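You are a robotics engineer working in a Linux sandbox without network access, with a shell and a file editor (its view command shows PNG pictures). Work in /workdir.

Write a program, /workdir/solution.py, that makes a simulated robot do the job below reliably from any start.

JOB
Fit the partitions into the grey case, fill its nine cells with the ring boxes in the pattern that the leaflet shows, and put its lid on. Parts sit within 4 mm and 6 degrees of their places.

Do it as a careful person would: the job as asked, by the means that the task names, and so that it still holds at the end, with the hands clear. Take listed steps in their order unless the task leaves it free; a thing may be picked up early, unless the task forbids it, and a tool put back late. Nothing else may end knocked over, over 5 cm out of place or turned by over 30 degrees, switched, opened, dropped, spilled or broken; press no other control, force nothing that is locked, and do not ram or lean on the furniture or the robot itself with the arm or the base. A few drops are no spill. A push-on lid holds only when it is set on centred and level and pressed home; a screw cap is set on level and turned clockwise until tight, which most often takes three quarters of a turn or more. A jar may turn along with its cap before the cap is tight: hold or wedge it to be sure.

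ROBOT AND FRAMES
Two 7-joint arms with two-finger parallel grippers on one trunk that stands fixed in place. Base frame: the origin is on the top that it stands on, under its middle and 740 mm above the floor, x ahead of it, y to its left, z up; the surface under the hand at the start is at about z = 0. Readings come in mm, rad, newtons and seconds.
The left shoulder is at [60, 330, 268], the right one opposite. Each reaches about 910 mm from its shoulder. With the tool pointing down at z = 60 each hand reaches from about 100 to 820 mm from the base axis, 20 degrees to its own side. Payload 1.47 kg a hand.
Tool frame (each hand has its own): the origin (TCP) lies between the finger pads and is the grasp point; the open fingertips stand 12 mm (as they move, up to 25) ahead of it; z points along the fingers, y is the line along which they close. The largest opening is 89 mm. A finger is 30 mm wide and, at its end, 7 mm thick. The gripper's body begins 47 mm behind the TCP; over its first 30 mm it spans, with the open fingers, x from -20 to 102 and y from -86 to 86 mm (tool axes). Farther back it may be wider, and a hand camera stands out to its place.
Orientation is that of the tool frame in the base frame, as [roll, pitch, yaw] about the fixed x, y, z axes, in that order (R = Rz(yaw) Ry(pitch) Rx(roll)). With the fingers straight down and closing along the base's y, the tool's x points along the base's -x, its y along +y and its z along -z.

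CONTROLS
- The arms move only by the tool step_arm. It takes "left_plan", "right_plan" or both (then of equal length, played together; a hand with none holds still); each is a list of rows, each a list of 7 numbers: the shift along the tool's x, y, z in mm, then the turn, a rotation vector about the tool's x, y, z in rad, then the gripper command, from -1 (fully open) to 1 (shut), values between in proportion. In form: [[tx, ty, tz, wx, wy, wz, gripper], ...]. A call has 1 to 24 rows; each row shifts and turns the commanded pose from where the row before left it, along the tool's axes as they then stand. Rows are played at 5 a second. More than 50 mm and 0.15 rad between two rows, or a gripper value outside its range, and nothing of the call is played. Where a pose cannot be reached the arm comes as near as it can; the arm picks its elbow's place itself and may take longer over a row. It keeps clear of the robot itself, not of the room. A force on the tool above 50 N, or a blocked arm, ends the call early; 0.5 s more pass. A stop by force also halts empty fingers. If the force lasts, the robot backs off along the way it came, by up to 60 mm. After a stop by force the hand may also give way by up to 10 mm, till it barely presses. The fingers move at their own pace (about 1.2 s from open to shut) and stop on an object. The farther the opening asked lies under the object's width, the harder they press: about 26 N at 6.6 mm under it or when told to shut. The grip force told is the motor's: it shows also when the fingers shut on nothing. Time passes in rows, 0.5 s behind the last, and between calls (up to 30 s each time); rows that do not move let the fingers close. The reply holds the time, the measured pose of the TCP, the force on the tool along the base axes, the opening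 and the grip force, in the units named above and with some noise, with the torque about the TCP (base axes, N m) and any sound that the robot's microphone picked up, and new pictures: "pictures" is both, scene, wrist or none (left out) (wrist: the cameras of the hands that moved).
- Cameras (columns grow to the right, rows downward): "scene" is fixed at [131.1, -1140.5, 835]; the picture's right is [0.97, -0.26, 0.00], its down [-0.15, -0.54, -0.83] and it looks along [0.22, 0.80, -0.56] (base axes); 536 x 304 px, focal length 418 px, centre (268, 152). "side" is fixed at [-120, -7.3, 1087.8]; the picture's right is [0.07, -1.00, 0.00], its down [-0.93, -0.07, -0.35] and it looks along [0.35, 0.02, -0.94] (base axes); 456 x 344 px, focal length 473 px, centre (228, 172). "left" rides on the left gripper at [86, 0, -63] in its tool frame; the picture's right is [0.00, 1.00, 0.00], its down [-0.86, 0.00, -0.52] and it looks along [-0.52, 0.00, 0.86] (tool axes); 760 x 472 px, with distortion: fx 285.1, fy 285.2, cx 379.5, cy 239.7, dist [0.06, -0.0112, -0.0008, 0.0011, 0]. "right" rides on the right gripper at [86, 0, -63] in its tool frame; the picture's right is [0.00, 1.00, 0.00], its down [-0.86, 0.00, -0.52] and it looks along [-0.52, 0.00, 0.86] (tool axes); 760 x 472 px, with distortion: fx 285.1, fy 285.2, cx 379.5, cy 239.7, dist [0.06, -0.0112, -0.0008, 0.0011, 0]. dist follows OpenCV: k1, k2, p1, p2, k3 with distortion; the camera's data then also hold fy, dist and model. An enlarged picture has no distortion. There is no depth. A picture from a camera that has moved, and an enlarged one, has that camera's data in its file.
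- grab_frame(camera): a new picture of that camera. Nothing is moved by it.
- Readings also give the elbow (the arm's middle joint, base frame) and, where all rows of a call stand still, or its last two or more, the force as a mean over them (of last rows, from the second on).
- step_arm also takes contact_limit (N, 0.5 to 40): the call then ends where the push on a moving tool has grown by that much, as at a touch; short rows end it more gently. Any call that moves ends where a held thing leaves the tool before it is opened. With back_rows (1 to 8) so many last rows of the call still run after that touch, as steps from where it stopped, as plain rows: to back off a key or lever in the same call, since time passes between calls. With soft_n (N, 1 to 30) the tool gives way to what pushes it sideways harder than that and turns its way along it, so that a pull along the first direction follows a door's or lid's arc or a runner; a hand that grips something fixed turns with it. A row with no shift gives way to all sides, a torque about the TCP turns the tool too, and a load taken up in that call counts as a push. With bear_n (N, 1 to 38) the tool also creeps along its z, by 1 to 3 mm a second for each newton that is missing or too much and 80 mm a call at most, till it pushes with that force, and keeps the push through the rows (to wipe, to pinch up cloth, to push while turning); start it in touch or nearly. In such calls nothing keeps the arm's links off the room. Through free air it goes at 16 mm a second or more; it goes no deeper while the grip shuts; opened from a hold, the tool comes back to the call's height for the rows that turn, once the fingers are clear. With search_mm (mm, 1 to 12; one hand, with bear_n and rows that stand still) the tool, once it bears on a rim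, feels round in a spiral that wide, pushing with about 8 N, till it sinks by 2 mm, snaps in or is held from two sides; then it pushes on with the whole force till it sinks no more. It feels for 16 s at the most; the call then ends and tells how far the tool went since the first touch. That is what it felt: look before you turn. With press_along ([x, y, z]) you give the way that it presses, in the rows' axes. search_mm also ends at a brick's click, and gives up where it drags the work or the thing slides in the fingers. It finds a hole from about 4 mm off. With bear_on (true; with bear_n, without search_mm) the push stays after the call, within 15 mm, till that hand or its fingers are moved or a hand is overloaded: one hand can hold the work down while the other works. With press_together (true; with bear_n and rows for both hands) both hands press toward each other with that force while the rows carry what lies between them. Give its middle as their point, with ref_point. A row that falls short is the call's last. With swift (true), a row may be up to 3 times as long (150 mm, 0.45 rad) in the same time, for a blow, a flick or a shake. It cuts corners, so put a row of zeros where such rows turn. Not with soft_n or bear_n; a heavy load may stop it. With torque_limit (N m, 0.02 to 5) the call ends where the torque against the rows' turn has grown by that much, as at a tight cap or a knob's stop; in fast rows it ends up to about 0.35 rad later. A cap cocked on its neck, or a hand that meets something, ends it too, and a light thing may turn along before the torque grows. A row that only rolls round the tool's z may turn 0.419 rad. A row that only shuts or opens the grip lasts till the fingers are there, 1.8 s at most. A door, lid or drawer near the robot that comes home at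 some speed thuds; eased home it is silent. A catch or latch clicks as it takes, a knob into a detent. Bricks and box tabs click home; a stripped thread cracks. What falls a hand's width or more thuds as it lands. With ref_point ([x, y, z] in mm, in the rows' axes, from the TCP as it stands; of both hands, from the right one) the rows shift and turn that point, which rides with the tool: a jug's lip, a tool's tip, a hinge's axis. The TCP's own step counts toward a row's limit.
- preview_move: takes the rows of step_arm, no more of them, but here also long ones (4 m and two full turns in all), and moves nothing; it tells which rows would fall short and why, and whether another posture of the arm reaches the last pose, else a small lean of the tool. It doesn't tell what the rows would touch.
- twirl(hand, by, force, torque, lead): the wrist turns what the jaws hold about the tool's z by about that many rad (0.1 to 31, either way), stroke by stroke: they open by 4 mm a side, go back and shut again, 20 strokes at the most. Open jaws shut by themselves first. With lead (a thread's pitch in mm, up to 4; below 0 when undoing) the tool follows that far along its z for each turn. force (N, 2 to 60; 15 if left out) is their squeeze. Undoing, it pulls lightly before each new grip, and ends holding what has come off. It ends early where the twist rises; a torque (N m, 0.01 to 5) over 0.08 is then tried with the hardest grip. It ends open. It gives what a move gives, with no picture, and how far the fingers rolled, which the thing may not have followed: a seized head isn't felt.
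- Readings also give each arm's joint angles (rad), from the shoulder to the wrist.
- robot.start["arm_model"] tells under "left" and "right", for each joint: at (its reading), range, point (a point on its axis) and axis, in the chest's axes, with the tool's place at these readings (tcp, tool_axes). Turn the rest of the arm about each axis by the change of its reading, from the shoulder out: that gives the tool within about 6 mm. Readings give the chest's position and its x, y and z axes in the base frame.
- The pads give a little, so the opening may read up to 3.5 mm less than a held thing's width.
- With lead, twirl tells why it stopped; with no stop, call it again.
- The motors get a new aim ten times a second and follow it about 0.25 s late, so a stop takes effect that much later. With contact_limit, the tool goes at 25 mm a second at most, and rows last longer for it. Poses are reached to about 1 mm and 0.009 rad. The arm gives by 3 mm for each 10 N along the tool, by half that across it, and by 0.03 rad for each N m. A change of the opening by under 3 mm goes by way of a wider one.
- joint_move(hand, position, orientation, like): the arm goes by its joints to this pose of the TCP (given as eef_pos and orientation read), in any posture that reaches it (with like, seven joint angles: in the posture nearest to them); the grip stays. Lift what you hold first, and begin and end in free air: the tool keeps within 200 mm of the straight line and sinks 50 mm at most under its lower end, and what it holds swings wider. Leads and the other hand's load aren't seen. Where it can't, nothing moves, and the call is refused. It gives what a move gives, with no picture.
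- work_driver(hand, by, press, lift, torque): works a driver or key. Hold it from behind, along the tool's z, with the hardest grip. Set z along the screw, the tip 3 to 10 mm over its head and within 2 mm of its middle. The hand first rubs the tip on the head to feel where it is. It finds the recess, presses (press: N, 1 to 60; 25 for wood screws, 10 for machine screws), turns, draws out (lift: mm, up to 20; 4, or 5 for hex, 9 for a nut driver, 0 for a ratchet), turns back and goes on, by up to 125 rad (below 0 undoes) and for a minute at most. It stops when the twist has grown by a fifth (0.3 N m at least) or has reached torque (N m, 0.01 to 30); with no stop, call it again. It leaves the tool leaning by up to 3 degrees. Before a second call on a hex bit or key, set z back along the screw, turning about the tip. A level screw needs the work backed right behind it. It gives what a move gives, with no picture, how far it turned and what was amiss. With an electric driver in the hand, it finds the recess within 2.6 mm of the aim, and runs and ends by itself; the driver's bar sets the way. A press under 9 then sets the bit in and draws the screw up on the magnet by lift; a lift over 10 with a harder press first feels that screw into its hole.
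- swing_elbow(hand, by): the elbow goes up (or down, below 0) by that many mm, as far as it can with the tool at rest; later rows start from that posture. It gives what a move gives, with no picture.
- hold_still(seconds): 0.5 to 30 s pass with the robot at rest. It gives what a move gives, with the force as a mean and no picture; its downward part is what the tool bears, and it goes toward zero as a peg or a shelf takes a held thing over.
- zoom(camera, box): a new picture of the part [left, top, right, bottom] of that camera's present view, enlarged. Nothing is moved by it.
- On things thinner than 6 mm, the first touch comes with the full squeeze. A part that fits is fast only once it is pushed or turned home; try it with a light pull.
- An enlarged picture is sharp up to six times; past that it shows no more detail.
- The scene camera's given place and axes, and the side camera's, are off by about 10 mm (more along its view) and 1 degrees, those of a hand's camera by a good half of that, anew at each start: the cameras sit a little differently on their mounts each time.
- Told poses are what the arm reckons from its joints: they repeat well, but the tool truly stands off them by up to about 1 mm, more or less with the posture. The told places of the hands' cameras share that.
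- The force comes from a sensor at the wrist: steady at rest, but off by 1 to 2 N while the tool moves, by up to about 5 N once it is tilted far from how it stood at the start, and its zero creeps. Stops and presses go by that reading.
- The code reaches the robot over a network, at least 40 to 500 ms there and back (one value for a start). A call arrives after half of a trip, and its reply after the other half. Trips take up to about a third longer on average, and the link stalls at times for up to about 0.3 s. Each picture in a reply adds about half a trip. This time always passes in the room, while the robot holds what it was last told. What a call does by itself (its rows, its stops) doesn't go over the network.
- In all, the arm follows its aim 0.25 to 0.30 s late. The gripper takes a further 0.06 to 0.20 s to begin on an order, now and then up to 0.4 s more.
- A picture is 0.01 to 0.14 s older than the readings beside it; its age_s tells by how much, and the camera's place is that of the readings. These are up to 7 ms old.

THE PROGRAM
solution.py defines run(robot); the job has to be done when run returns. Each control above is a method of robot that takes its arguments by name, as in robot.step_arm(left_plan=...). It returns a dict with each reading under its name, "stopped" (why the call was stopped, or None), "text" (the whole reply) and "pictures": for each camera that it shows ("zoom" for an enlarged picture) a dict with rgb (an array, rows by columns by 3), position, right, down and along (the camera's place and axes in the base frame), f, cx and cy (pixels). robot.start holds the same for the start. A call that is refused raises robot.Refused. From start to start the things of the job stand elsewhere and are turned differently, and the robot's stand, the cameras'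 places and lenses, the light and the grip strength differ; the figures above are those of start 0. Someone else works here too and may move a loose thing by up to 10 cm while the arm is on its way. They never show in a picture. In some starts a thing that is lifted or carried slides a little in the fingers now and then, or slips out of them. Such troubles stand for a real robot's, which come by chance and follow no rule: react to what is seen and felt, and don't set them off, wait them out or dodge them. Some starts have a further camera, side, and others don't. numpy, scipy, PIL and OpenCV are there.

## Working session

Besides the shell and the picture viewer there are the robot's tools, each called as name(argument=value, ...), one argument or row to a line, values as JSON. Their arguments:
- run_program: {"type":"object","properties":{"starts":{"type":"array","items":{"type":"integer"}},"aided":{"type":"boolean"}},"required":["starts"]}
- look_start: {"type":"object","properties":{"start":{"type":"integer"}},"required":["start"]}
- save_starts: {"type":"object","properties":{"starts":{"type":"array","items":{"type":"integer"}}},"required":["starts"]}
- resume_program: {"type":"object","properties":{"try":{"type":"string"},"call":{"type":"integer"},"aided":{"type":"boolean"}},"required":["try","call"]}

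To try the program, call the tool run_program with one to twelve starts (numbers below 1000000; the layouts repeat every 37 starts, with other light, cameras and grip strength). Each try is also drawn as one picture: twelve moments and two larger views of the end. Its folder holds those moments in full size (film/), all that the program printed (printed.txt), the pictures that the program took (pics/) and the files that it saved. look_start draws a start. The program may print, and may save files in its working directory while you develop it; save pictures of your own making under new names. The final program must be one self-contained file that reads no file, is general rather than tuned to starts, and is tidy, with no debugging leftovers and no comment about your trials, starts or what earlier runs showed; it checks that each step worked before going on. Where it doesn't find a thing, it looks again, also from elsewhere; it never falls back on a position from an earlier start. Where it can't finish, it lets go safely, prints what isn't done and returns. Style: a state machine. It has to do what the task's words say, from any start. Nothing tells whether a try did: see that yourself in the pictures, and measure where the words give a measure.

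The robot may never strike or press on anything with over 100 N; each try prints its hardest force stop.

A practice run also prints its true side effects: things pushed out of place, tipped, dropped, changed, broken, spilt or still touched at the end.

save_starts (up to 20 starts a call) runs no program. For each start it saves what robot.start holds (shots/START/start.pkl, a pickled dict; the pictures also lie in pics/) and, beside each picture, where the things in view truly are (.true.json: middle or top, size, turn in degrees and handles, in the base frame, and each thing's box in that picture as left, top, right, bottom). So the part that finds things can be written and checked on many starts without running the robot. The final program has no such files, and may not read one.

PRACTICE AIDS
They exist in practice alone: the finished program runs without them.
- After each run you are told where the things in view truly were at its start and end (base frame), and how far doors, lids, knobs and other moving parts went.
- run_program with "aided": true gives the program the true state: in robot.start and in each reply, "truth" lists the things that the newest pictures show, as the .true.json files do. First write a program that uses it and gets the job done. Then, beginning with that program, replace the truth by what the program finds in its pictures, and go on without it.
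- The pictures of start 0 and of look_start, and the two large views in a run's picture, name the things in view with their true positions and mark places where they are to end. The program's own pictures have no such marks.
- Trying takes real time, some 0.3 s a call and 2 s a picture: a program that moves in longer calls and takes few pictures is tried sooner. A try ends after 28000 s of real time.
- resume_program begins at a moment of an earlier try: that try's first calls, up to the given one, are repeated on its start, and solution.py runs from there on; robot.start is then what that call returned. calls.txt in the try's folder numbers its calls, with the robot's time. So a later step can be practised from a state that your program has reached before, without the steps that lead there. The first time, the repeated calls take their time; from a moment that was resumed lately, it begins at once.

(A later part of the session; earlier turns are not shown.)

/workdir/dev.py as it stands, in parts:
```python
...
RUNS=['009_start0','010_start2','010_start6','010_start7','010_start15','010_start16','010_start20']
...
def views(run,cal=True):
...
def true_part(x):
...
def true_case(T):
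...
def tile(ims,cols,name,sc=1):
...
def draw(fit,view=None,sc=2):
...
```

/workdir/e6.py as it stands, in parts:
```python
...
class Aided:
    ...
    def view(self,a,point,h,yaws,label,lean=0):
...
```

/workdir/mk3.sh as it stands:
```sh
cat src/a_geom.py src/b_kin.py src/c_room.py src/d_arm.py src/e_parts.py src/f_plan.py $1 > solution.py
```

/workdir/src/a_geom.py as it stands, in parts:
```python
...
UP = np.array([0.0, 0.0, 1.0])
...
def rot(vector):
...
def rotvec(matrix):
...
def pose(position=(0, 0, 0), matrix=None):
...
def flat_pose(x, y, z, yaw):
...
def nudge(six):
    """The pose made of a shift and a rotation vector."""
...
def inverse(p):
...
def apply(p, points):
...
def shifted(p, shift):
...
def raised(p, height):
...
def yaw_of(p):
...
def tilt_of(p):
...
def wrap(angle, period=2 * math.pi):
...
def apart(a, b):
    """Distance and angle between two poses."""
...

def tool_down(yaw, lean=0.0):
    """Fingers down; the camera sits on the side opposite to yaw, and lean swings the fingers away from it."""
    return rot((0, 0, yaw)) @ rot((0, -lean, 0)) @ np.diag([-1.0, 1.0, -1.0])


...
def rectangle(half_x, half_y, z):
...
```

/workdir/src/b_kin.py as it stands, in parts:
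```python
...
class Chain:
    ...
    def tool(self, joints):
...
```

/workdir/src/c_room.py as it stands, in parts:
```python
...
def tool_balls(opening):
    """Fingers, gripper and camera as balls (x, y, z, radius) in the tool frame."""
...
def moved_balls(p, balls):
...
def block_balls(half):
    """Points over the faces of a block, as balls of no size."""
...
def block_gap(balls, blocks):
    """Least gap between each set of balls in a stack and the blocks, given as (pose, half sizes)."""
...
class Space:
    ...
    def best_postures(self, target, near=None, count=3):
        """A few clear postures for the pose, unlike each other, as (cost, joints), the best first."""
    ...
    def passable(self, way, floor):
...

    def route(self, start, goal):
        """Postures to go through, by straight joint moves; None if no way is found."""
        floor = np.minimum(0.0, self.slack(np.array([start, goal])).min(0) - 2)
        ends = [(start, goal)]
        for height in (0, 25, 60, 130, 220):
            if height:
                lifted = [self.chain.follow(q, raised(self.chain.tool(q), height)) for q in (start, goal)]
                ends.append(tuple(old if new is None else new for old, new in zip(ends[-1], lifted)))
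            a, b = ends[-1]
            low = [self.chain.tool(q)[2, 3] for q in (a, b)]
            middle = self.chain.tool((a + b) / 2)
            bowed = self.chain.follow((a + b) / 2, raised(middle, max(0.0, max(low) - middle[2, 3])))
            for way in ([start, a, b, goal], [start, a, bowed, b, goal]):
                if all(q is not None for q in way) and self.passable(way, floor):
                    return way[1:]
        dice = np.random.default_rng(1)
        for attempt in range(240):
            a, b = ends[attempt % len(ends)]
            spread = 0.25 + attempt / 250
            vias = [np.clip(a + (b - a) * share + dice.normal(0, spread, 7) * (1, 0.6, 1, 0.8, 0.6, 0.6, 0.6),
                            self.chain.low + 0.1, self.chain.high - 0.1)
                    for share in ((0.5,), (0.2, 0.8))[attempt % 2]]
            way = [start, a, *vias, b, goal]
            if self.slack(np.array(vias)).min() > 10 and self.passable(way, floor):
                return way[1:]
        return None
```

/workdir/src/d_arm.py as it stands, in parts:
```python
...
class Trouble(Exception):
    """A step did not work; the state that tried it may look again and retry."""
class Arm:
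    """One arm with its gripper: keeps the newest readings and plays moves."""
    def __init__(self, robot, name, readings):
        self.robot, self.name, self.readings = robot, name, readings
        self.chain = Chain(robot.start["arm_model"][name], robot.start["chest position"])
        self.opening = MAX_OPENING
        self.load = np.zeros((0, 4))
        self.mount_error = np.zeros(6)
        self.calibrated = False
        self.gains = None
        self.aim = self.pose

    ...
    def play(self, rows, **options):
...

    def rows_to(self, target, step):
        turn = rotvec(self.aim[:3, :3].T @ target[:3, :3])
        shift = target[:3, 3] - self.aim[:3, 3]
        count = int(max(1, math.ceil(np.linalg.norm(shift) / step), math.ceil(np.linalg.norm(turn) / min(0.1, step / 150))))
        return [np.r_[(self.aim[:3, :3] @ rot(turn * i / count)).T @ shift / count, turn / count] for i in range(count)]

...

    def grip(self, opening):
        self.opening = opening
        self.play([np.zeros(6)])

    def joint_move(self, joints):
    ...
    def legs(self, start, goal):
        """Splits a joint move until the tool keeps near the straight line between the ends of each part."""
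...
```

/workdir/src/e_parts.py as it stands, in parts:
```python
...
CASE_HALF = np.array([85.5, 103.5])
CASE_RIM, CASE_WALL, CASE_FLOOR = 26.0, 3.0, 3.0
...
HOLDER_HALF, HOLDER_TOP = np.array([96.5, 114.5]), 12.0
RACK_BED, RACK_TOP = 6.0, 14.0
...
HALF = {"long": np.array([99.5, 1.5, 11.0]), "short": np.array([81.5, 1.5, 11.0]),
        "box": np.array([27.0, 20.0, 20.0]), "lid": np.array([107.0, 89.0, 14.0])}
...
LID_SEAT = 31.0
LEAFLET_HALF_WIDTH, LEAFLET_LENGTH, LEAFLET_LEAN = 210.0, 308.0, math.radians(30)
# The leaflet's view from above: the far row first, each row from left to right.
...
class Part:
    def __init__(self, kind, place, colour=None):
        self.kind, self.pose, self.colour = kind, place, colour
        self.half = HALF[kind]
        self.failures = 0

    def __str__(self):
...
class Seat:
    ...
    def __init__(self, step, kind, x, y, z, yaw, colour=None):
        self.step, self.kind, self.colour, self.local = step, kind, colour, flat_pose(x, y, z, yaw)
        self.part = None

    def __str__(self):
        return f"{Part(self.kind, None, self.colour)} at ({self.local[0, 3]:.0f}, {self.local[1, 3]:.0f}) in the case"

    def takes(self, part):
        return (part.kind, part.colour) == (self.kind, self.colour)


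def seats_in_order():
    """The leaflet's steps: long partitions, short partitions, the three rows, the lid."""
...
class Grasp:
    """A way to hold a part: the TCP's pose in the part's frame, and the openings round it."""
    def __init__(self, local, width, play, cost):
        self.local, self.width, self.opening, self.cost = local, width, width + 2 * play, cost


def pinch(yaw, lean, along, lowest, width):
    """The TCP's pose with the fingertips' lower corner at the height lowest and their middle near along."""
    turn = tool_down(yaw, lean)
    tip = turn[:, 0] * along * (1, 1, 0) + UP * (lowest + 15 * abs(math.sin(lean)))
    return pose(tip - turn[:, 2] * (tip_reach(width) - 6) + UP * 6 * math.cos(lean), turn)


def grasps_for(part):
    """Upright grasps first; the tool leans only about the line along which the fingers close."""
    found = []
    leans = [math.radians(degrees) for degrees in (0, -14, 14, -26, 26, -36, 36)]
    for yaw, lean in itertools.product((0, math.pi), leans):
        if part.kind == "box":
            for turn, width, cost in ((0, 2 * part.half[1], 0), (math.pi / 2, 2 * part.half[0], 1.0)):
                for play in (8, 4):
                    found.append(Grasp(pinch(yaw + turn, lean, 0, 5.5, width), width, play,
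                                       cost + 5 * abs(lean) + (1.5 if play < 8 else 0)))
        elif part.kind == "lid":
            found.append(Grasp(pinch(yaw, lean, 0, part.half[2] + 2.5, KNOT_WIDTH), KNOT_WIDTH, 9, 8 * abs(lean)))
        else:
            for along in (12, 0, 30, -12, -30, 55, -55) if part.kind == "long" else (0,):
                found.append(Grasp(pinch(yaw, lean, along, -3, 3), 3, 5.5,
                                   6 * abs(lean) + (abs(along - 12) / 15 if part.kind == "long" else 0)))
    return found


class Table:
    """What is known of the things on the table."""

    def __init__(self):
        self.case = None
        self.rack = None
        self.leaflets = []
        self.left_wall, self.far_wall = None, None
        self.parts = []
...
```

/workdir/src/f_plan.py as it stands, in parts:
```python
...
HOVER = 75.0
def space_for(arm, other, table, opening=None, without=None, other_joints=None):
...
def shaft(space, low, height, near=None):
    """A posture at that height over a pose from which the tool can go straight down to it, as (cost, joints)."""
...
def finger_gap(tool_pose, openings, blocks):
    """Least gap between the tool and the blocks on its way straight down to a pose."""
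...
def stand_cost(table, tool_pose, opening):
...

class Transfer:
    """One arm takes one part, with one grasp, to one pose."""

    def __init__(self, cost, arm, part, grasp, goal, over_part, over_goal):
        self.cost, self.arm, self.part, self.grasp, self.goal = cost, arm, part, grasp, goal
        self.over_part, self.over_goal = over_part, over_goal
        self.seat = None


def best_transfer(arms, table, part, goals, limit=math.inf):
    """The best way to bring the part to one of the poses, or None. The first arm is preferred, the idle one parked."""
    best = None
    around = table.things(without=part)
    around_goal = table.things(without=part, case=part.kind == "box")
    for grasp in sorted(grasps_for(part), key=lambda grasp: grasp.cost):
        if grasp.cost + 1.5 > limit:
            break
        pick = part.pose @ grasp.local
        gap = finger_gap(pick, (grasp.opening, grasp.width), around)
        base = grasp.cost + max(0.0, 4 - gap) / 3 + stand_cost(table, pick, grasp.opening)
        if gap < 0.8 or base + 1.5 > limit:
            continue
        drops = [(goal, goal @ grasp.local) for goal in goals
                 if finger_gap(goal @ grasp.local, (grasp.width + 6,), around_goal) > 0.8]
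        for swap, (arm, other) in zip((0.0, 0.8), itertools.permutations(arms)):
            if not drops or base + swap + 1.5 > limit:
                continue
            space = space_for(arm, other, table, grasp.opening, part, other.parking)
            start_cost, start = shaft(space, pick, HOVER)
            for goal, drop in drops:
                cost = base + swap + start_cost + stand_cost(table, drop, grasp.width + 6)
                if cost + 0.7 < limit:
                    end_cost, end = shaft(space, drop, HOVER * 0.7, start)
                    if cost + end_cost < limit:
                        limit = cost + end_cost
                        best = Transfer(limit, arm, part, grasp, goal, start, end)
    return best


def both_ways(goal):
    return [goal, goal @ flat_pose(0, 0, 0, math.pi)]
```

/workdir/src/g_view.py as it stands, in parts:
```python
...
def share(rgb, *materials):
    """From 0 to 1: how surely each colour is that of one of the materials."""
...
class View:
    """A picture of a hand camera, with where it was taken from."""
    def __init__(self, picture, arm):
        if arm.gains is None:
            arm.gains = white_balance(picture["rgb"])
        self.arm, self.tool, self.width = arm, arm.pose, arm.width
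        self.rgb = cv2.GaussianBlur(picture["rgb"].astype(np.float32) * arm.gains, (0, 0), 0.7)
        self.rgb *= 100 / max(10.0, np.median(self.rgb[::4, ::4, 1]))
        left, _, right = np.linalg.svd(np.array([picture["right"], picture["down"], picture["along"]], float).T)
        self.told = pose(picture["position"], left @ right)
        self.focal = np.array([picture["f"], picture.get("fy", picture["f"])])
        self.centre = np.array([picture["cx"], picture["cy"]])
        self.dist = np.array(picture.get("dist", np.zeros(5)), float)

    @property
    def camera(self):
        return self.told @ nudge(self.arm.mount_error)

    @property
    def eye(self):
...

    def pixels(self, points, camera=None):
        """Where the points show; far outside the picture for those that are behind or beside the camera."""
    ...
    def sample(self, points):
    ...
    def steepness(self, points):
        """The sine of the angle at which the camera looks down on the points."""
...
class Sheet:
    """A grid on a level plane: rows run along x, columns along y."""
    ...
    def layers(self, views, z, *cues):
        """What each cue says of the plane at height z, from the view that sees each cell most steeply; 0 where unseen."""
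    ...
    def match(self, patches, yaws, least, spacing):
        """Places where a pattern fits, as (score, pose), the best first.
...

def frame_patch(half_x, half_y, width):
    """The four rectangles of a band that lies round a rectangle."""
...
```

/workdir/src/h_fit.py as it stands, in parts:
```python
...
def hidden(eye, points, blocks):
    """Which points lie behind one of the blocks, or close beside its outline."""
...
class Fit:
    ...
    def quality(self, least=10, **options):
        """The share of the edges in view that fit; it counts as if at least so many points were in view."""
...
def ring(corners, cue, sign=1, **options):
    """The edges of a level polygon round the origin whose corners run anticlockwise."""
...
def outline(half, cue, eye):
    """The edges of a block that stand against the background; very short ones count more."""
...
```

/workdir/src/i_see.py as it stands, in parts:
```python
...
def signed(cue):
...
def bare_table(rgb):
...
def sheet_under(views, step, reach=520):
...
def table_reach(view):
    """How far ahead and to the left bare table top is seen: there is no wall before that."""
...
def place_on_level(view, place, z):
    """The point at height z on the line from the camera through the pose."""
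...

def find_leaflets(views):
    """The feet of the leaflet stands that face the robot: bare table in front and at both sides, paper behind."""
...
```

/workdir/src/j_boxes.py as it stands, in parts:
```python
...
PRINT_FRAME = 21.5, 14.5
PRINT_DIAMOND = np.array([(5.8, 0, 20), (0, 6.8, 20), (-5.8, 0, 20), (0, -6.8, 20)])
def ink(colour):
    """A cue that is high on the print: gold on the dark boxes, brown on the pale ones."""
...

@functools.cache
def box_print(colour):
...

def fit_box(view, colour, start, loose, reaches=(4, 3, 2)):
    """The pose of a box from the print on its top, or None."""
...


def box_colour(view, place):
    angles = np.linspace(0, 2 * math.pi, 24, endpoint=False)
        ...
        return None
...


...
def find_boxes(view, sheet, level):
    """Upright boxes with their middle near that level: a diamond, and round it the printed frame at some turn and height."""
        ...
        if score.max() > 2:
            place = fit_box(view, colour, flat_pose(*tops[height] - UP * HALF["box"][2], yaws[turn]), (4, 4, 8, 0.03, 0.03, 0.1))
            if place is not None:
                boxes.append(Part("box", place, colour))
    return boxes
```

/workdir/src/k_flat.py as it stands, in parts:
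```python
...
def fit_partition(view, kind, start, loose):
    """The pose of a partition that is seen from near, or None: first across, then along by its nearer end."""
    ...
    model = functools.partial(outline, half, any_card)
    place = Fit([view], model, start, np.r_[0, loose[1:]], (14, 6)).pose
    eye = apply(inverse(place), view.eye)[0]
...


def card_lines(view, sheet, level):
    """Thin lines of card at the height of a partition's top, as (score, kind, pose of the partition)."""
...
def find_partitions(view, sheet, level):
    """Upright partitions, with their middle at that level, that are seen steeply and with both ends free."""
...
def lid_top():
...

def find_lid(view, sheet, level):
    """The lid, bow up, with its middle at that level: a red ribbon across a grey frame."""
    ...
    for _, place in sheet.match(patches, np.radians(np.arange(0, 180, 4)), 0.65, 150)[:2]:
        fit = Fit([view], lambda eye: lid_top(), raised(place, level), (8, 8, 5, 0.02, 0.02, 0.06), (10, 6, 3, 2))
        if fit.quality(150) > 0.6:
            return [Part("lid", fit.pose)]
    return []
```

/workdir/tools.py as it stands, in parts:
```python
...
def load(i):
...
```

```bash
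cd /workdir && python3 - <<'E'
s=open('src/k_flat.py').read()
s=s.replace("np.r_[0, loose[1:]], (14, 6))","np.r_[0, loose[1:]], (22, 10, 5))")
open('src/k_flat.py','w').write(s)
s=open('src/j_boxes.py').read()
a=s.index('def fit_box'); b=s.index('def box_colour')
s=s[:a]+'''def fit_held_box(view, colour, start, loose):
    """The pose of a box between the fingers, by its print and its outline, or None."""
    def model(eye):
        edges = outline(HALF["box"] - (0.5, 0.5, 0), of(colour), eye)
        return edges + box_print(colour) * int(eye[2] - HALF["box"][2] > 0.3 * np.linalg.norm(eye))

    rough = Fit([view], functools.partial(outline, HALF["box"], of(colour)), start, loose, (22, 10))
    fit = Fit([view], model, rough.pose, loose, (5, 3, 2))
    return fit.pose if fit.quality(25, within=2) > 0.55 else None


'''+s[b:]
s=s.replace('''            place = fit_box(view, colour, flat_pose(*tops[height] - UP * HALF["box"][2], yaws[turn]), (4, 4, 8, 0.03, 0.03, 0.1))
            if place is not None:
                boxes.append(Part("box", place, colour))
''','''            start = flat_pose(*tops[height] - UP * HALF["box"][2], yaws[turn])
            fit = Fit([view], lambda eye: box_print(colour), start, (4, 4, 8, 0.03, 0.03, 0.1), (4, 3, 2))
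            if fit.quality(36) > 0.7:
                boxes.append(Part("box", fit.pose, colour))
''')
open('src/j_boxes.py','w').write(s)
E
cat > t_e.py <<'E'
from dev import *
ims=[]; rng=np.random.default_rng(0); S={}
def err(tp,p):
    e=inverse(tp)@p; return [*e[:3,3],math.degrees(wrap(yaw_of(e),math.pi)),*np.degrees(e[:2,2])]
for run in RUNS:
    L=views(run)
    for i,r in enumerate(L):
        if not r['part'] or 'box' not in r['part'] or r['label'] not in ('down','lifted','hover'): continue
        v=r['view'](); c=[true_part(x) for x in r['truth'] if true_part(x) and str(true_part(x))==r['part']]
        if not c: continue
        tp=min(c,key=lambda p:np.linalg.norm((p.pose[:3,3]-r['tool'][:3,3])[:2])); key=r['label']; t0=time.time()
        across=abs(tp.pose[:3,0]@r['tool'][:3,1])>0.7
        loose=np.array((4,.7,4,.005,.05,.01) if not across else (.7,4,4,.05,.005,.01))
        if key=='down': loose=np.array((3,3,0,0,0,.03))
        p=fit_held_box(v,tp.colour,tp.pose@nudge(rng.uniform(-1,1,6)*loose),loose)
        if p is None: print('miss',run,i,key); continue
        S.setdefault(key,[]).append(err(tp.pose,p)+[time.time()-t0])
        if np.abs(S[key][-1][:2]).max()>2.2: print(run,i,key,tp.colour,np.array(S[key][-1]))
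for k,o in S.items(): o=np.array(o); print(k,len(o),'med',np.median(o,0),'rms',np.sqrt((o**2).mean(0)),'max',np.abs(o).max(0))
E
python3 t_e.py
```

```text
009_start0 40 hover green [ 2.33  1.05 -1.3   0.84 -0.82  0.    0.06]
009_start0 55 hover yellow [ 2.45  1.42 -1.55  0.72 -0.32  0.26  0.06]
009_start0 68 hover red [ 2.35  1.04 -0.85  0.21 -0.59  0.2   0.07]
010_start2 34 lifted blue [ 2.3   0.96 -0.85  0.01 -0.53 -0.32  0.06]
010_start2 64 lifted red [ 3.67 -0.57 -1.73 -0.05 -0.76 -0.1   0.06]
010_start2 65 hover red [ 2.41  1.05 -1.58  0.1  -0.27  0.22  0.06]
010_start2 75 hover blue [-3.08 -0.88 -1.95  0.03  0.92 -0.07  0.07]
010_start6 35 hover blue [ 2.43  1.37 -0.8   0.17 -1.25  0.26  0.07]
010_start6 38 down green [-0.01  2.4   0.   -0.37  0.    0.    0.06]
010_start6 39 lifted green [ 0.93  2.6  -0.78  0.24 -0.54 -0.27  0.07]
010_start6 48 down cream [-0.09  2.36  0.    0.05  0.    0.    0.05]
010_start6 50 hover cream [ 3.22  1.11 -1.44 -0.05 -1.06  0.14  0.07]
010_start7 44 lifted green [ 2.28  0.87 -0.53 -0.11 -0.24 -0.05  0.06]
010_start7 64 lifted yellow [-0.85  2.44 -0.85  0.43 -0.28  0.13  0.06]
miss 010_start15 60 hover
010_start15 65 hover red [-0.01 -2.93 -1.51  0.54  0.18  0.56  0.06]
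010_start15 69 lifted green [ 2.6  -0.   -1.65  0.07 -0.65  0.17  0.06]
010_start20 48 hover cream [ 2.27  0.08 -0.78 -0.23 -1.2  -0.1   0.08]
010_start20 57 lifted cream [-2.47  0.89 -0.81 -0.5   1.13 -0.08  0.07]
010_start20 62 lifted red [ 5.24  1.2  -2.7   0.06 -4.21 -0.25  0.06]
miss 010_start20 63 hover
010_start20 72 lifted blue [ 2.88  1.15 -2.21  0.37 -3.16 -0.13  0.06]
010_start20 73 hover blue [ 2.55 -0.16 -1.89 -0.01 -3.78 -0.06  0.06]
down 51 med [0.14 0.29 0.   0.03 0.   0.   0.06] rms [0.7  0.87 0.   0.44 0.   0.   0.06] max [1.45 2.4  0.   0.97 0.   0.   0.08]
lifted 50 med [ 0.83  0.23 -0.83  0.11 -0.3   0.    0.06] rms [1.67 0.91 1.16 0.38 0.94 0.22 0.06] max [5.24 2.6  2.7  0.98 4.21 0.92 0.08]
hover 46 med [ 0.86  0.12 -1.02  0.11 -0.27  0.02  0.06] rms [1.62 0.94 1.14 0.34 1.11 0.22 0.07] max [3.22 2.93 2.01 0.84 5.07 0.56 0.09]
```

```bash
cd /workdir && cat > t_f.py <<'E'
from dev import *
ims=[]
for run,i in (('010_start2',63),('010_start2',73),('010_start20',61),('009_start0',66)):
    L=views(run)
    for r in L[i:i+3]:
        v=r['view'](); x=min([x for x in r['truth'] if x['name']==r['part']],key=lambda x:np.linalg.norm((np.array(x['centre'])-r['tool'][:3,3])[:2])); tp=true_part(x)
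        f=Fit([v],lambda e:box_print(tp.colour),tp.pose,(4,4,4,.03,.03,.02),(6,4,3,2))
        print(run,r['label'],x['tilt'],x['foot_top_z'],'truth in tool',(inverse(r['tool'])@tp.pose)[:3,3],'fit',(inverse(r['tool'])@f.pose)[:3,3],'diamond px',v.pixels(apply(f.pose,[0,0,20])),'told cam',apply(inverse(r['tool']),v.told[:3,3]),r['cam'].get('age_s'))
        ims.append(draw(f,sc=3)[190*3:370*3,290*3:450*3])
tile(ims[:6],3,'a.png',1)
E
python3 t_f.py
```

```text
010_start2 down 0 [0.0, 40.0] truth in tool [-0.58  0.08 29.4 ] fit [-1.71 -0.92 29.21] diamond px [365.54 311.34] told cam [ 85.6  -0.7 -62.6] 0.038
010_start2 lifted 0 [58.0, 98.0] truth in tool [ 0.18  0.44 29.7 ] fit [-3.71 -0.13 31.48] diamond px [366.54 310.92] told cam [ 85.89  -0.07 -62.3 ] 0.047
010_start2 hover 0 [48.0, 88.0] truth in tool [-0.75 -1.15 29.7 ] fit [-3.98 -0.09 31.82] diamond px [366.62 310.96] told cam [ 85.53  -0.06 -62.23] 0.035
010_start2 down 0 [0.0, 40.0] truth in tool [ 0.02  0.12 29.5 ] fit [-0.49  1.1  29.67] diamond px [368.01 309.22] told cam [ 85.73   0.37 -62.59] 0.031
010_start2 lifted 0 [58.0, 98.0] truth in tool [ 0.15 -0.38 29.6 ] fit [-2.55  0.37 31.99] diamond px [366.5 308.8] told cam [ 85.94   0.18 -62.19] 0.016
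010_start2 hover 0 [48.0, 88.0] truth in tool [-0.12 -1.15 29.5 ] fit [-3.2  -0.17 31.52] diamond px [366.49 308.83] told cam [ 85.35  -0.3  -62.66] 0.025
010_start20 down 0 [0.0, 40.0] truth in tool [ 7.98  0.08 33.59] fit [ 8.61  0.35 33.45] diamond px [374.64 335.65] told cam [ 86.18   0.63 -62.63] 0.021
010_start20 lifted 0 [58.0, 99.0] truth in tool [ 8.34 -1.07 33.79] fit [ 7.04 -0.07 34.93] diamond px [374.22 335.26] told cam [ 86.51   0.41 -62.71] 0.019
010_start20 hover 0 [48.0, 88.0] truth in tool [ 8.44 -0.54 33.94] fit [ 6.89 -0.16 35.2 ] diamond px [374.27 335.24] told cam [ 86.29   0.21 -62.59] 0.045
009_start0 down 0 [0.0, 40.0] truth in tool [ 0.51  0.25 29.4 ] fit [ 1.64  1.24 29.02] diamond px [382.23 360.72] told cam [ 86.91   0.17 -62.7 ] 0.033
009_start0 lifted 0 [57.0, 97.0] truth in tool [ 0.91 -0.17 30.4 ] fit [-0.47  0.6  31.1 ] diamond px [380.92 360.18] told cam [ 86.93   0.07 -62.3 ] 0.02
009_start0 hover 0 [48.0, 88.0] truth in tool [ 1.4  -0.06 30.3 ] fit [-1.44  0.91 31.48] diamond px [380.86 360.14] told cam [ 85.9    0.49 -62.1 ] 0.02
```

View /workdir/tmp/a.png

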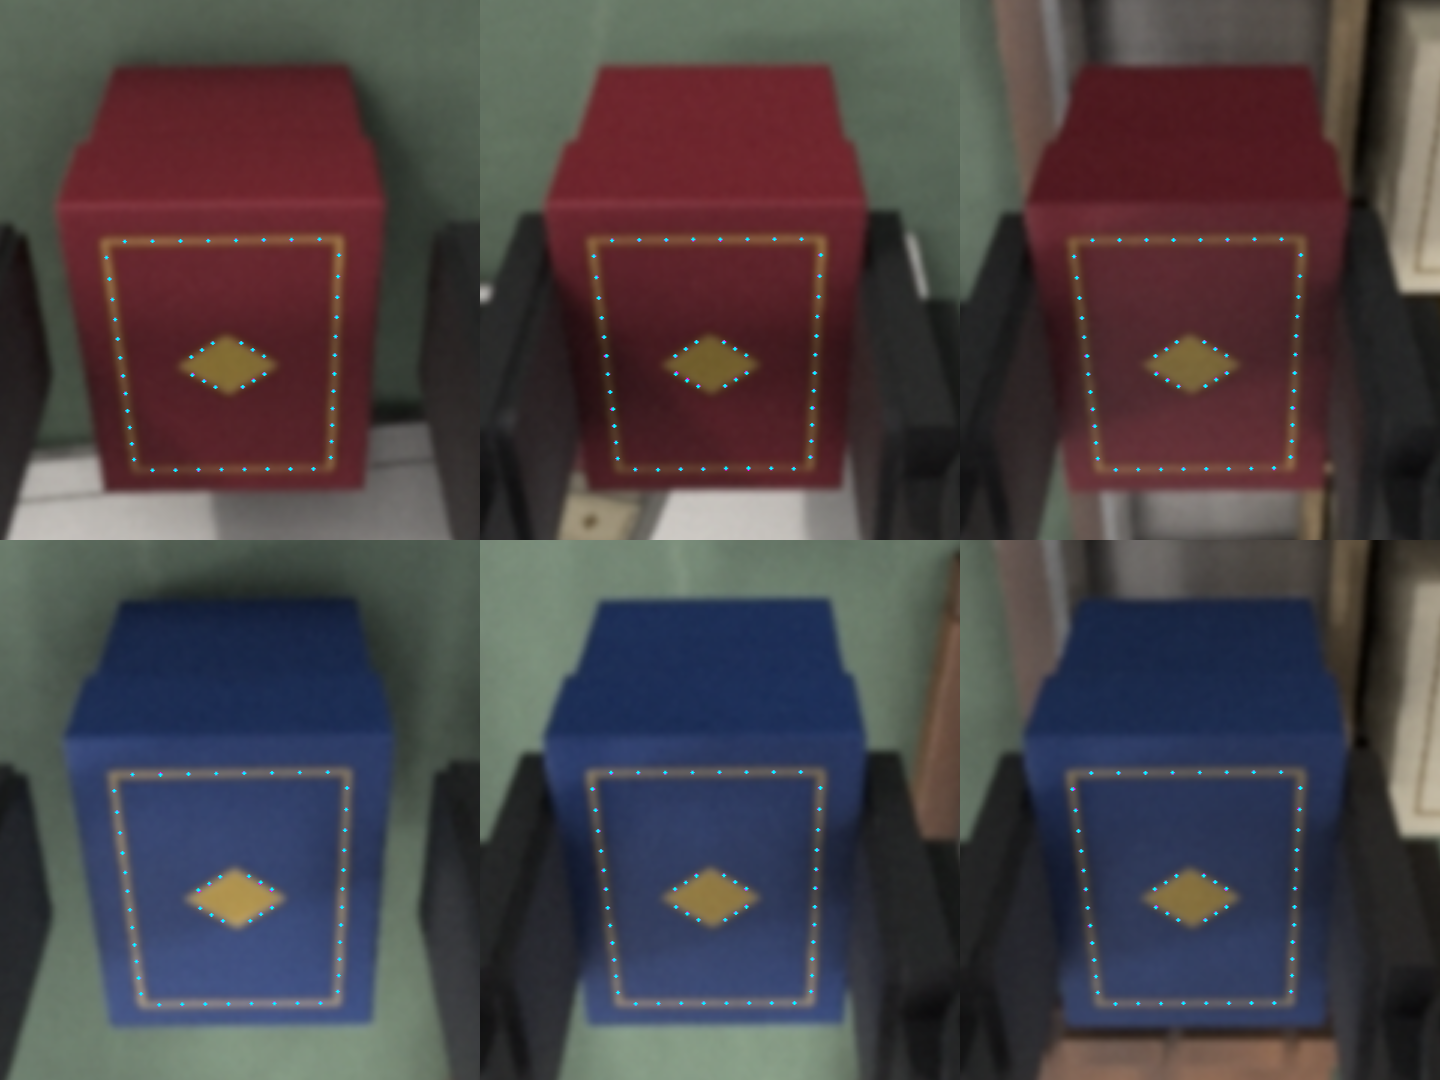

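```bash
cd /workdir && python3 - <<'E'
s=open('src/j_boxes.py').read()
a=s.index('@functools.cache'); b=s.index('def box_colour')
s=s[:a]+'''def box_print(colour, scale=1.0):
    frame = ring(rectangle(*PRINT_FRAME, HALF["box"][2]) * scale, ink(colour), spacing=3.5, thin=True)
    return frame + ring(PRINT_DIAMOND * scale, ink(colour), spacing=2.0)


def fit_held_box(view, colour, start, loose):
    """The pose of a box between the fingers, which squeeze it a little, by its outline and its print; or None."""
    scale, pressed = np.ones(3), np.abs(view.tool[:3, 1] @ start[:3, :2]).argmax()
    scale[pressed] = min(1.0, view.width / (2 * HALF["box"][pressed]))
    border = functools.partial(outline, (HALF["box"] - (0.5, 0.5, 0)) * scale, of(colour))

    def model(eye):
        return border(eye) + box_print(colour, scale) * int(eye[2] - HALF["box"][2] > 0.2 * np.linalg.norm(eye))

    fit = Fit([view], model, Fit([view], border, start, loose, (22, 10)).pose, loose, (5, 3, 2))
    return fit.pose if fit.quality(25, within=2) > 0.5 else None


'''+s[b:]
open('src/j_boxes.py','w').write(s)
E
python3 t_e.py
```

```text
010_start2 64 lifted red [ 3.37 -0.61 -1.32  0.18 -0.86 -0.04  0.09]
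010_start6 38 down green [-0.01  2.4   0.   -0.33  0.    0.    0.09]
010_start6 39 lifted green [ 0.42  2.56 -0.26 -0.21 -0.44 -0.15  0.1 ]
010_start6 48 down cream [-0.1   2.36  0.    0.19  0.    0.    0.08]/workdir/src/h_fit.py:12: RuntimeWarning: invalid value encountered in divide
  self.along = (b - a) / np.linalg.norm(b - a)
Traceback (most recent call last):
  File "/workdir/t_e.py", line 15, in <module>
    p=fit_held_box(v,tp.colour,tp.pose@nudge(rng.uniform(-1,1,6)*loose),loose)
  File "/workdir/src/j_boxes.py", line 28, in fit_held_box
    fit = Fit([view], model, Fit([view], border, start, loose, (22, 10)).pose, loose, (5, 3, 2))
                             ~~~^^^^^^^^^^^^^^^^^^^^^^^^^^^^^^^^^^^^^^^^
  File "/workdir/src/h_fit.py", line 72, in __init__
    self.search(reach)
    ~~~~~~~~~~~^^^^^^^
  File "/workdir/src/h_fit.py", line 77, in search
    for view in self.views for edge in self.model(apply(inverse(self.pose), view.eye))]
                                       ~~~~~~~~~~^^^^^^^^^^^^^^^^^^^^^^^^^^^^^^^^^^^^^
  File "/workdir/src/h_fit.py", line 153, in outline
    edges.append(Edge((corner - axes[i]) * half, (corner + axes[i]) * half, corner, cue,
                 ~~~~^^^^^^^^^^^^^^^^^^^^^^^^^^^^^^^^^^^^^^^^^^^^^^^^^^^^^^^^^^^^^^^^^^^
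  File "/workdir/src/h_fit.py", line 14, in __init__
    self.points = line_points(a + trim, b - trim, spacing)
                  ~~~~~~~~~~~^^^^^^^^^^^^^^^^^^^^^^^^^^^^^
  File "/workdir/src/a_geom.py", line 87, in line_points
    count = max(2, int(round(np.linalg.norm(b - a) / spacing)) + 1)
                       ~~~~~^^^^^^^^^^^^^^^^^^^^^^^^^^^^^^^^^
ValueError: cannot convert float NaN to integer
```

```bash
cd /workdir && sed -i 's|scale\[pressed\] = min(1.0, view.width / (2 \* HALF\["box"\]\[pressed\]))|scale[pressed] = np.clip(view.width / (2 * HALF["box"][pressed]), 0.95, 1)|' src/j_boxes.py && python3 t_e.py; grep -n -i "sound\|heard\|thud\|click" runs/010_start*/printed.txt | head -5; cat runs/010_start2/calls.txt | sed -n 14,45p | cut -c1-200; grep -B2 -A8 "LIFT STOP" runs/010_start15/printed.txt | cut -c1-400 | head -60
```

```text
010_start2 64 lifted red [ 3.37 -0.61 -1.32  0.18 -0.86 -0.04  0.08]
010_start6 38 down green [-0.01  2.4   0.   -0.33  0.    0.    0.07]
010_start6 39 lifted green [ 0.42  2.56 -0.26 -0.21 -0.44 -0.15  0.09]
010_start6 48 down cream [-0.1   2.36  0.    0.19  0.    0.    0.07]
miss 010_start15 60 hover
010_start15 65 hover red [-0.04 -2.27 -0.77  0.46  0.22  0.8   0.07]
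down 51 med [0.14 0.29 0.   0.04 0.   0.   0.07] rms [0.72 0.87 0.   0.44 0.   0.   0.07] max [1.45 2.4  0.   1.04 0.   0.   0.11]
lifted 50 med [ 0.22  0.08 -0.29  0.12 -0.3  -0.    0.08] rms [1.13 0.87 1.13 0.37 0.57 0.22 0.08] max [3.37 2.56 6.31 0.98 2.38 1.06 0.12]
hover 47 med [-0.05  0.08 -0.05  0.13  0.04  0.05  0.08] rms [0.84 0.89 0.61 0.37 0.38 0.21 0.08] max [2.   2.27 1.5  0.84 0.79 0.8  0.11]
14 29.4 s joint_move
15 32.0 s joint_move
16 32.4 s grab_frame
17 35.5 s joint_move
18 35.9 s grab_frame
19 40.8 s joint_move
20 41.2 s grab_frame
21 47.8 s joint_move
22 48.2 s grab_frame
23 51.1 s joint_move
24 51.5 s grab_frame
25 53.7 s joint_move
26 54.1 s grab_frame
27 56.7 s step_arm
28 60.1 s joint_move
29 63.5 s joint_move
30 63.9 s grab_frame
31 68.2 s step_arm
32 68.5 s grab_frame
33 70.5 s step_arm
34 73.8 s step_arm
35 74.2 s grab_frame
36 76.8 s joint_move
37 78.7 s step_arm
38 79.1 s grab_frame
39 82.7 s step_arm
40 84.0 s step_arm
41 85.7 s step_arm
42 86.2 s grab_frame
43 87.8 s step_arm
44 90.3 s joint_move
45 90.7 s grab_frame
lid at (0, 0) in the case right cost 1.8 lean 0 width 22.0 [ 569. -304.   14.]
  closed r t422 [ 568.7 -304.5   55.6] err [-0.3 -0.5  0.1] F [0.  0.2 0.5] T [-0.02 -0.03  0.02] w 22.1  []
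  LIFT STOP r t425 [ 569.1 -303.9  104.8] err [0. 0. 0.] F [0. 0. 1.] T [ 0.01 -0.01  0.  ] w 0.0 stopped in row 7 (right hand): the held thing left the tool; the commanded pose is now the measured one []
    lifted off [  0.3  -0.7 -49.2] 0.0 tilt 0 [0.0, 48.0] 
t: 424.9
left_eef_pos: [484.0, 352.2, 499.3]
left_orientation: [-3.135, -0.098, -1.604]
left_contact_force: [-0.1, -0.3, -0.4]
left_wrist_torque: [0.05, -0.01, -0.01]
left_grip_width: 47.3
left_grip_force: 0.2
```

```bash
cd /workdir && cat > t_f.py <<'E'
from dev import *
for run in RUNS:
    L=views(run); TC=None
    for r in L: TC=true_case(r['truth']) if TC is None else TC
    print(run,TC[:2,3],[(x['name'],x['centre']-TC[:3,3]-(96,0,0),x['yaw']) for r in L for x in r['truth'] if 'leaflet' in x['name']][:1])
    for i,r in enumerate(L):
        if r['label'] in('calib','survey') and (r['arm']=='right' or i in (6,)):
            v=r['view'](); print('   ',i,r['arm'][0],table_reach(v)-TC[:2,3],[(round(float(s),2),(p[:2,3]-TC[:2,3]).round(),round(np.degrees(yaw_of(p)))) for s,p in find_leaflets([v])])
E
python3 t_f.py 2>&1 | sed 's/array//g' | head -70
```

```text
009_start0 [365. -10.] [('case leaflet', ([117.,  57., 133.]), -89.0)]
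    0 r [373.49 591.84] [(1.81, ([119.,  55.]), 2), (0.91, ([  23., -209.]), 6), (0.91, ([  39., -437.]), 2)]
    1 r [223.04 497.83] [(1.56, ([118., 198.]), 0)]
    2 r [229.3  119.45] [(1.08, ([124.,  47.]), 0)]
    3 r [191.96 352.71] [(1.13, ([120.,  72.]), 0)]
    4 r [377.09 -97.15] [(1.31, ([ 382., -263.]), 0), (1.02, ([  38., -423.]), 4), (0.97, ([-550., -587.]), 0), (0.95, ([  18., -199.]), 6)]
    5 r [371.46 308.99] [(1.34, ([127.,  51.]), 2)]
    6 l [378.69 590.65] [(1.92, ([118.,  56.]), 2), (0.93, ([  30., -212.]), 6), (0.92, ([  50., -436.]), 4)]
010_start2 [ 365. -110.] [('case leaflet', ([164.,  87., 133.]), -90.0)]
    0 r [375.32 591.28] [(2.0, ([166.,  89.]), 0)]
    1 r [252.92 462.83] [(1.37, ([167.,  97.]), 0), (1.02, ([167., -79.]), 0)]
    2 r [188.19 118.05] [(1.11, ([166.,  78.]), 0), (1.03, ([166., -94.]), 0)]
    3 r [226.47 379.27] [(1.54, ([171.,  73.]), 0)]
    4 r [379.03 -98.12] [(1.35, ([ 383., -268.]), 0), (0.96, ([ 163., -128.]), -24), (0.9, ([  67., -344.]), -24)]
    5 r [376.15 123.  ] [(1.24, ([166.,  80.]), 0), (0.97, ([-618., -124.]), 0)]
    6 l [373.81 591.17] [(1.96, ([163.,  86.]), 0)]
010_start6 [365. 140.] [('case leaflet', ([163.,  80., 133.]), -90.0)]
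    0 r [373.82 591.54] [(2.22, ([164.,  81.]), 0), (1.05, ([ 156., -467.]), 24)]
    1 r [243.61 481.95] [(1.77, ([164.,  97.]), 0)]
    2 r [377.48 116.14] [(1.17, ([167.,  73.]), 0), (1.03, ([167., -95.]), 0)]
    3 r [195.83 346.82] [(1.58, ([169.,  91.]), 0)]
    4 r [377.38  89.84] [(1.18, ([ 154., -450.]), 24), (1.1, ([162.,  82.]), 0), (1.03, ([ 386., -266.]), 0), (0.91, ([ 182., -650.]), 2)]
    5 r [371.12 590.03] [(1.54, ([167.,  81.]), 0)]
    6 l [380.61 582.51] [(2.23, ([164.,  80.]), 0), (1.06, ([ 156., -464.]), 24)]
010_start7 [365. 140.] [('case leaflet', ([124., 127., 133.]), -86.0)]
    0 r [372.76 595.51] [(2.18, ([126., 122.]), 4), (0.91, ([ 378., -266.]), 0)]
    1 r [243.55 479.45] [(1.83, ([126., 128.]), 4)]
    2 r [377.67 114.78] [(0.95, ([127., 112.]), 4), (0.91, ([  95., -212.]), -12)]
    3 r [328.83 295.65] [(1.41, ([130., 115.]), 4)]
    4 r [377.66  80.29] [(1.29, ([ 382., -264.]), 0), (0.93, ([ 182., -600.]), 0), (0.93, ([ 102., -180.]), -12)]
    5 r [370.44 594.96] [(1.62, ([130., 124.]), 4)]
    6 l [374.26 587.72] [(2.16, ([127., 121.]), 4)]
010_start15 [365. -10.] [('case leaflet', ([161.,  83., 133.]), -91.0)]
    0 r [370.86 590.68] [(2.23, ([160.,  82.]), 0)]
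    1 r [168.37 497.45] [(1.43, ([159.,  89.]), 0)]
    2 r [373.06 124.62] [(1.16, ([160.,  79.]), 0), (1.15, ([148., -81.]), -6)]
    3 r [210.14 351.12] [(1.84, ([165.,  97.]), 0)]
    4 r [376.62 -92.58] [(1.29, ([ 382., -268.]), 0), (0.97, ([-550., -588.]), 0)]
    5 r [361.12 302.27] [(1.57, ([163.,  71.]), -2), (0.91, ([-545., -277.]), 12)]
    6 l [374.54 591.84] [(2.28, ([159.,  86.]), 0)]
010_start16 [ 315. -110.] [('case leaflet', ([169.,  84., 133.]), -90.0)]
    0 r [374.02 590.94] [(2.12, ([171.,  86.]), 0)]
    1 r [246.53 472.69] [(1.6, ([169., 103.]), 0)]
    2 r [374.92 102.85] [(1.11, ([170.,  80.]), 0), (1.08, ([162., -92.]), -4)]
    3 r [191.64 333.65] [(1.3, ([173.,  90.]), 0), (1.26, ([173., -98.]), 0)]
    4 r [ 377.7  -112.58] [(1.27, ([ 381., -267.]), 0), (0.95, ([  65., -439.]), -8)]
    5 r [375.67 108.41] [(1.23, ([-358., -354.]), -22), (1.01, ([166.,  74.]), 4)]
    6 l [374.39 588.99] [(2.01, ([170.,  87.]), 0)]
010_start20 [315. 390.] [('case leaflet', ([162.,  98., 133.]), -89.0)]
    0 r [382.72  84.41] [(0.98, ([ 384., -239.]), 0), (0.95, ([164., 113.]), 2), (0.91, ([ 184., -615.]), 2)]
    6 l [376.64 592.64] [(2.28, ([164.,  91.]), 0)]
```

```bash
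cd /workdir && python3 - <<'E'
s=open('src/e_parts.py').read()
a=s.index('class Table:')
s=s[:a]+'''def tray_blocks(place, half, wall, top):
    return [(place @ pose((x, y, 0)), np.array([half_x, half_y, top]))
            for x, y, half_x, half_y in frame_patch(*(half - wall), wall)]


def frame_patch(half_x, half_y, width):
    """The four rectangles (x, y, half x, half y) of a band that lies round a rectangle."""
    return [(side * (half_x + width / 2), 0, width / 2, half_y + width) for side in (1, -1)] + [
        (0, side * (half_y + width / 2), half_x, width / 2) for side in (1, -1)]


class Table:
    """What is known of the things on the table."""

    def __init__(self):
        self.case = None
        self.leaflet = None
        self.reach = np.full(2, -math.inf)
        self.fence = math.inf
        self.parts = []
        self.seats = seats_in_order()

    def walls(self):
        """Blocks for all that lies ahead of and to the left of the table top that has been seen."""
        far, left = np.maximum(self.reach, (450, 440))
        return [(pose((0, left + 500, 0)), np.array([3000, 500, 3000])), (pose((far + 500, 0, 0)), np.array([500, 3000, 3000]))]

    def leaflet_blocks(self):
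        slab = np.array([85, LEAFLET_HALF_WIDTH, LEAFLET_LENGTH / 2])
        return [] if self.leaflet is None else [(self.leaflet @ pose(matrix=rot((0, LEAFLET_LEAN, 0))) @ pose(slab * (1, 0, 1)), slab)]

    def stands(self):
        """Blocks for the leaflet, and for whatever may stand in the neighbouring workplace beyond the fence."""
        if self.case is None:
            return self.leaflet_blocks()
        return self.leaflet_blocks() + [(pose((self.case[0, 3] + 610, self.fence - 500, 0)), np.array([500, 500, LEAFLET_TOP]))]

    def things(self, without=None):
        """Blocks for the table top and the low things on it."""
        blocks = [(pose(-UP * 100), np.array([3000, 3000, 100]))]
        if self.case is not None:
            blocks += tray_blocks(self.case, CASE_HALF, CASE_WALL, CASE_RIM) + [(self.case, np.r_[CASE_HALF, CASE_FLOOR])]
            blocks += tray_blocks(self.case, HOLDER_HALF, 10.0, HOLDER_TOP)
        return blocks + [block for part in self.parts if part is not without for block in part.blocks]

    def set_case(self, place):
        """The parts that sit in the case go with it."""
        if self.case is not None:
            place = turned_like(place, self.case)
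            for seat in self.seats:
                if seat.part:
                    seat.part.pose = place @ inverse(self.case) @ seat.part.pose
        self.case = place
        self.fence = min(self.fence, place[1, 3] - 400)

    def in_case(self, point):
        return bool((np.abs(apply(inverse(self.case), point)[:2]) < CASE_HALF).all())

    def seat_of(self, part):
        return next((seat for seat in self.seats if seat.part is part), None)

    def forget(self, part):
        if self.seat_of(part):
            self.seat_of(part).part = None
        self.parts = [other for other in self.parts if other is not part]

    def note(self, found):
        """Takes in parts that were just seen. One that is too many of its sort has been moved: the nearest."""
        fresh = []
        for new in found:
            same = sorted((old for old in self.parts if str(old) == str(new) and old not in fresh),
                          key=lambda old: apart(old.pose, new.pose)[0])
            wanted = sum(seat.takes(new) for seat in self.seats)
            moved = apart(same[0].pose, new.pose)[0] if same else math.inf
            if moved > 16 and sum(str(old) == str(new) for old in self.parts) < wanted:
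                self.parts.append(new)
                fresh.append(new)
            elif same:
                old = same[0] if moved <= 16 else min(same, key=lambda old: bool(self.seat_of(old)))
                if moved > 6 and self.seat_of(old):
                    self.seat_of(old).part = None
                if not self.seat_of(old) and (moved > 6 or new.seen_from < old.seen_from + 60):
                    old.pose, old.seen_from = turned_like(new.pose, old.pose), new.seen_from
                fresh.append(old)
        for part in fresh:
            self.fence = min(self.fence, part.pose[1, 3] - np.abs(part.pose[1, :3]) @ part.half - 30)
            for other in self.parts:
                if other not in fresh and other.kind == part.kind == "box" and apart(other.pose, part.pose)[0] < 30:
                    self.forget(other)
        return fresh
'''
s=s.replace('''        self.half = HALF[kind]
        self.failures = 0
''','''        self.half = HALF[kind]
        self.seen_from = 0.0
''')
s=s.replace("LEAFLET_HALF_WIDTH, LEAFLET_LENGTH, LEAFLET_LEAN = 210.0, 308.0, math.radians(30)","LEAFLET_HALF_WIDTH, LEAFLET_LENGTH, LEAFLET_TOP, LEAFLET_LEAN = 210.0, 308.0, 268.0, math.radians(30)")
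s=s.replace('''        self.part = None

    def __str__(self):
        return f"{Part''','''        self.part = None
        self.tries = 0

    def __str__(self):
        return f"{Part''')
s=s.replace("found.append(Grasp(pinch(yaw, lean, along, -3, 3), 3, 5.5,","found.append(Grasp(pinch(yaw, lean, along, -3 if abs(along) < 20 else -1, 3), 3, 5.5,")
open('src/e_parts.py','w').write(s)

s=open('src/g_view.py').read()
s=s[:s.index('def frame_patch')].rstrip()+'\n'
s=s.replace("self.arm, self.tool, self.width = arm, arm.pose, arm.width","self.arm, self.width = arm, arm.width")
s=s.replace('''        left, _, right = np.linalg.svd(np.array([picture["right"], picture["down"], picture["along"]], float).T)
        self.told = pose(picture["position"], left @ right)
''','''        self.told = camera_pose(picture)
        self.tool = self.told @ inverse(arm.mount)
''')
open('src/g_view.py','w').write(s)

s=open('src/a_geom.py').read()
s=s.replace('''def tool_down(''','''def turned_like(place, other):
    """Every part looks the same after half a turn: of its two poses, the one that is nearer to the other pose."""
    return place if place[:3, 0] @ other[:3, 0] >= 0 else place @ flat_pose(0, 0, 0, math.pi)


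def levelled(p, z=None):
    return flat_pose(p[0, 3], p[1, 3], p[2, 3] if z is None else z, yaw_of(p))


def camera_pose(picture):
    left, _, right = np.linalg.svd(np.array([picture["right"], picture["down"], picture["along"]], float).T)
    return pose(picture["position"], left @ right)


def tool_down(''')
open('src/a_geom.py','w').write(s)

s=open('src/d_arm.py').read()
s=s.replace('''        self.mount_error = np.zeros(6)
''','''        self.mount = inverse(self.pose) @ camera_pose(robot.start["pictures"][name])
        self.mount_error = np.zeros(6)
''')
a=s.index('    def rows_to'); b=s.index('    def grip(')
s=s[:a]+'''    def rows_through(self, targets, step):
        rows = []
        for start, end in zip([self.aim, *targets], targets):
            turn, shift = rotvec(start[:3, :3].T @ end[:3, :3]), end[:3, 3] - start[:3, 3]
            count = math.ceil(max(1, np.linalg.norm(shift) / step, np.linalg.norm(turn) / min(0.1, step / 150)))
            rows += [np.r_[(start[:3, :3] @ rot(turn * i / count)).T @ shift / count, turn / count] for i in range(count)]
        return rows

    def glide(self, *targets, step=20.0, **options):
        """Goes straight from pose to pose; tells whether it got to the last one."""
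        rows = self.rows_through(targets, step)
        for first in range(0, len(rows), 24):
            if self.play(rows[first:first + 24], **options)["stopped"]:
                self.aim = self.pose
                return False
        distance, angle = apart(self.pose, targets[-1])
        arrived = distance < 3 and angle < 0.03
        self.aim = targets[-1] if arrived else self.pose
        return arrived

'''+s[b:]
s=s.replace('''    @property
    def balls(self):
        return np.vstack([tool_balls(self.width), self.load])

''','')
open('src/d_arm.py','w').write(s)

s=open('src/c_room.py').read()
s=s.replace('''    def route(self, start, goal):
        """Postures to go through, by straight joint moves; None if no way is found."""''','''    def route(self, start, goal, retry=0):
        """Postures to go through, by straight joint moves; None if no way is found. Each retry gives another way."""''')
s=s.replace('''                if all(q is not None for q in way) and self.passable(way, floor):''','''                if retry < 2 and height >= 100 * retry and all(q is not None for q in way) and self.passable(way, floor):''')
s=s.replace("default_rng(1)","default_rng(retry)")
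open('src/c_room.py','w').write(s)

s=open('src/f_plan.py').read()
a=s.index('class Transfer:')
s=s[:a]+'''class Transfer:
    """One arm takes one part, with one grasp, to one pose."""

    def __init__(self, cost, arm, part, grasp, goal, over_part, over_goal):
        self.cost, self.arm, self.part, self.grasp, self.goal = cost, arm, part, grasp, goal
        self.over_part, self.over_goal = over_part, over_goal
        self.origin = part.pose


def best_transfer(arms, table, part, goals, shunned, limit=math.inf):
    """The best way to bring the part to one of the poses, or None.

    The first arm is preferred, the idle one is taken as parked, and picks that went wrong before cost more."""
    best, around = None, table.things(without=part)
    for grasp in sorted(grasps_for(part), key=lambda grasp: grasp.cost):
        if grasp.cost + 1.5 > limit:
            break
        pick = part.pose @ grasp.local
        gap = finger_gap(pick, (grasp.opening, grasp.width), around)
        base = grasp.cost + max(0.0, 4 - gap) / 3 + stand_cost(table, pick, grasp.opening)
        if gap < 0.8 or base + 1.5 > limit:
            continue
        drops = [(goal, goal @ grasp.local) for goal in goals if finger_gap(goal @ grasp.local, (grasp.release,), around) > 0.8]
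        for swap, (arm, other) in zip((0.0, 0.8), itertools.permutations(arms)):
            extra = swap + 3 * sum(who is arm and np.allclose(apart(where, pick), 0, atol=(8, 0.15)) for who, where in shunned)
            if not drops or not arm.calibrated or base + extra + 1.5 > limit:
                continue
            space = space_for(arm, other, table, grasp.opening, part, other.parking)
            start_cost, start = shaft(space, pick, HOVER)
            for goal, drop in drops:
                cost = base + extra + start_cost + stand_cost(table, drop, grasp.release)
                if cost + 0.7 < limit:
                    end_cost, end = shaft(space, drop, HOVER * 0.7, start)
                    if cost + end_cost < limit:
                        limit = cost + end_cost
                        best = Transfer(limit, arm, part, grasp, goal, start, end)
    return best


def both_ways(goal):
    return [goal, goal @ flat_pose(0, 0, 0, math.pi)]


def viewpoint(arm, other, table, point, height, yaws, aside=0.0):
    """A posture from which the camera has the point in the part of its picture that the fingers leave free.

    Gives (cost, joints); the tool leans only if it must."""
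    space = space_for(arm, other, table, other_joints=other.parking)
    for lean in (0.0, 0.3, -0.25, 0.55):
        options = []
        for yaw in yaws:
            turn = tool_down(yaw, lean)
            sight = turn @ (-0.35, 0, 1)
            eye = point + sight * (height + 63 - point[2]) / sight[2] + turn[:, 1] * aside
            target = pose(eye - turn @ arm.mount[:3, 3], turn)
            if (block_gap(moved_balls(target, tool_balls(arm.width)), table.things() + table.stands()) > 30
                    and not hidden(eye, point[None], table.leaflet_blocks())[0]):
                options += space.best_postures(target, arm.joints, 1)
        if options:
            cost, joints = min(options, key=lambda option: option[0])
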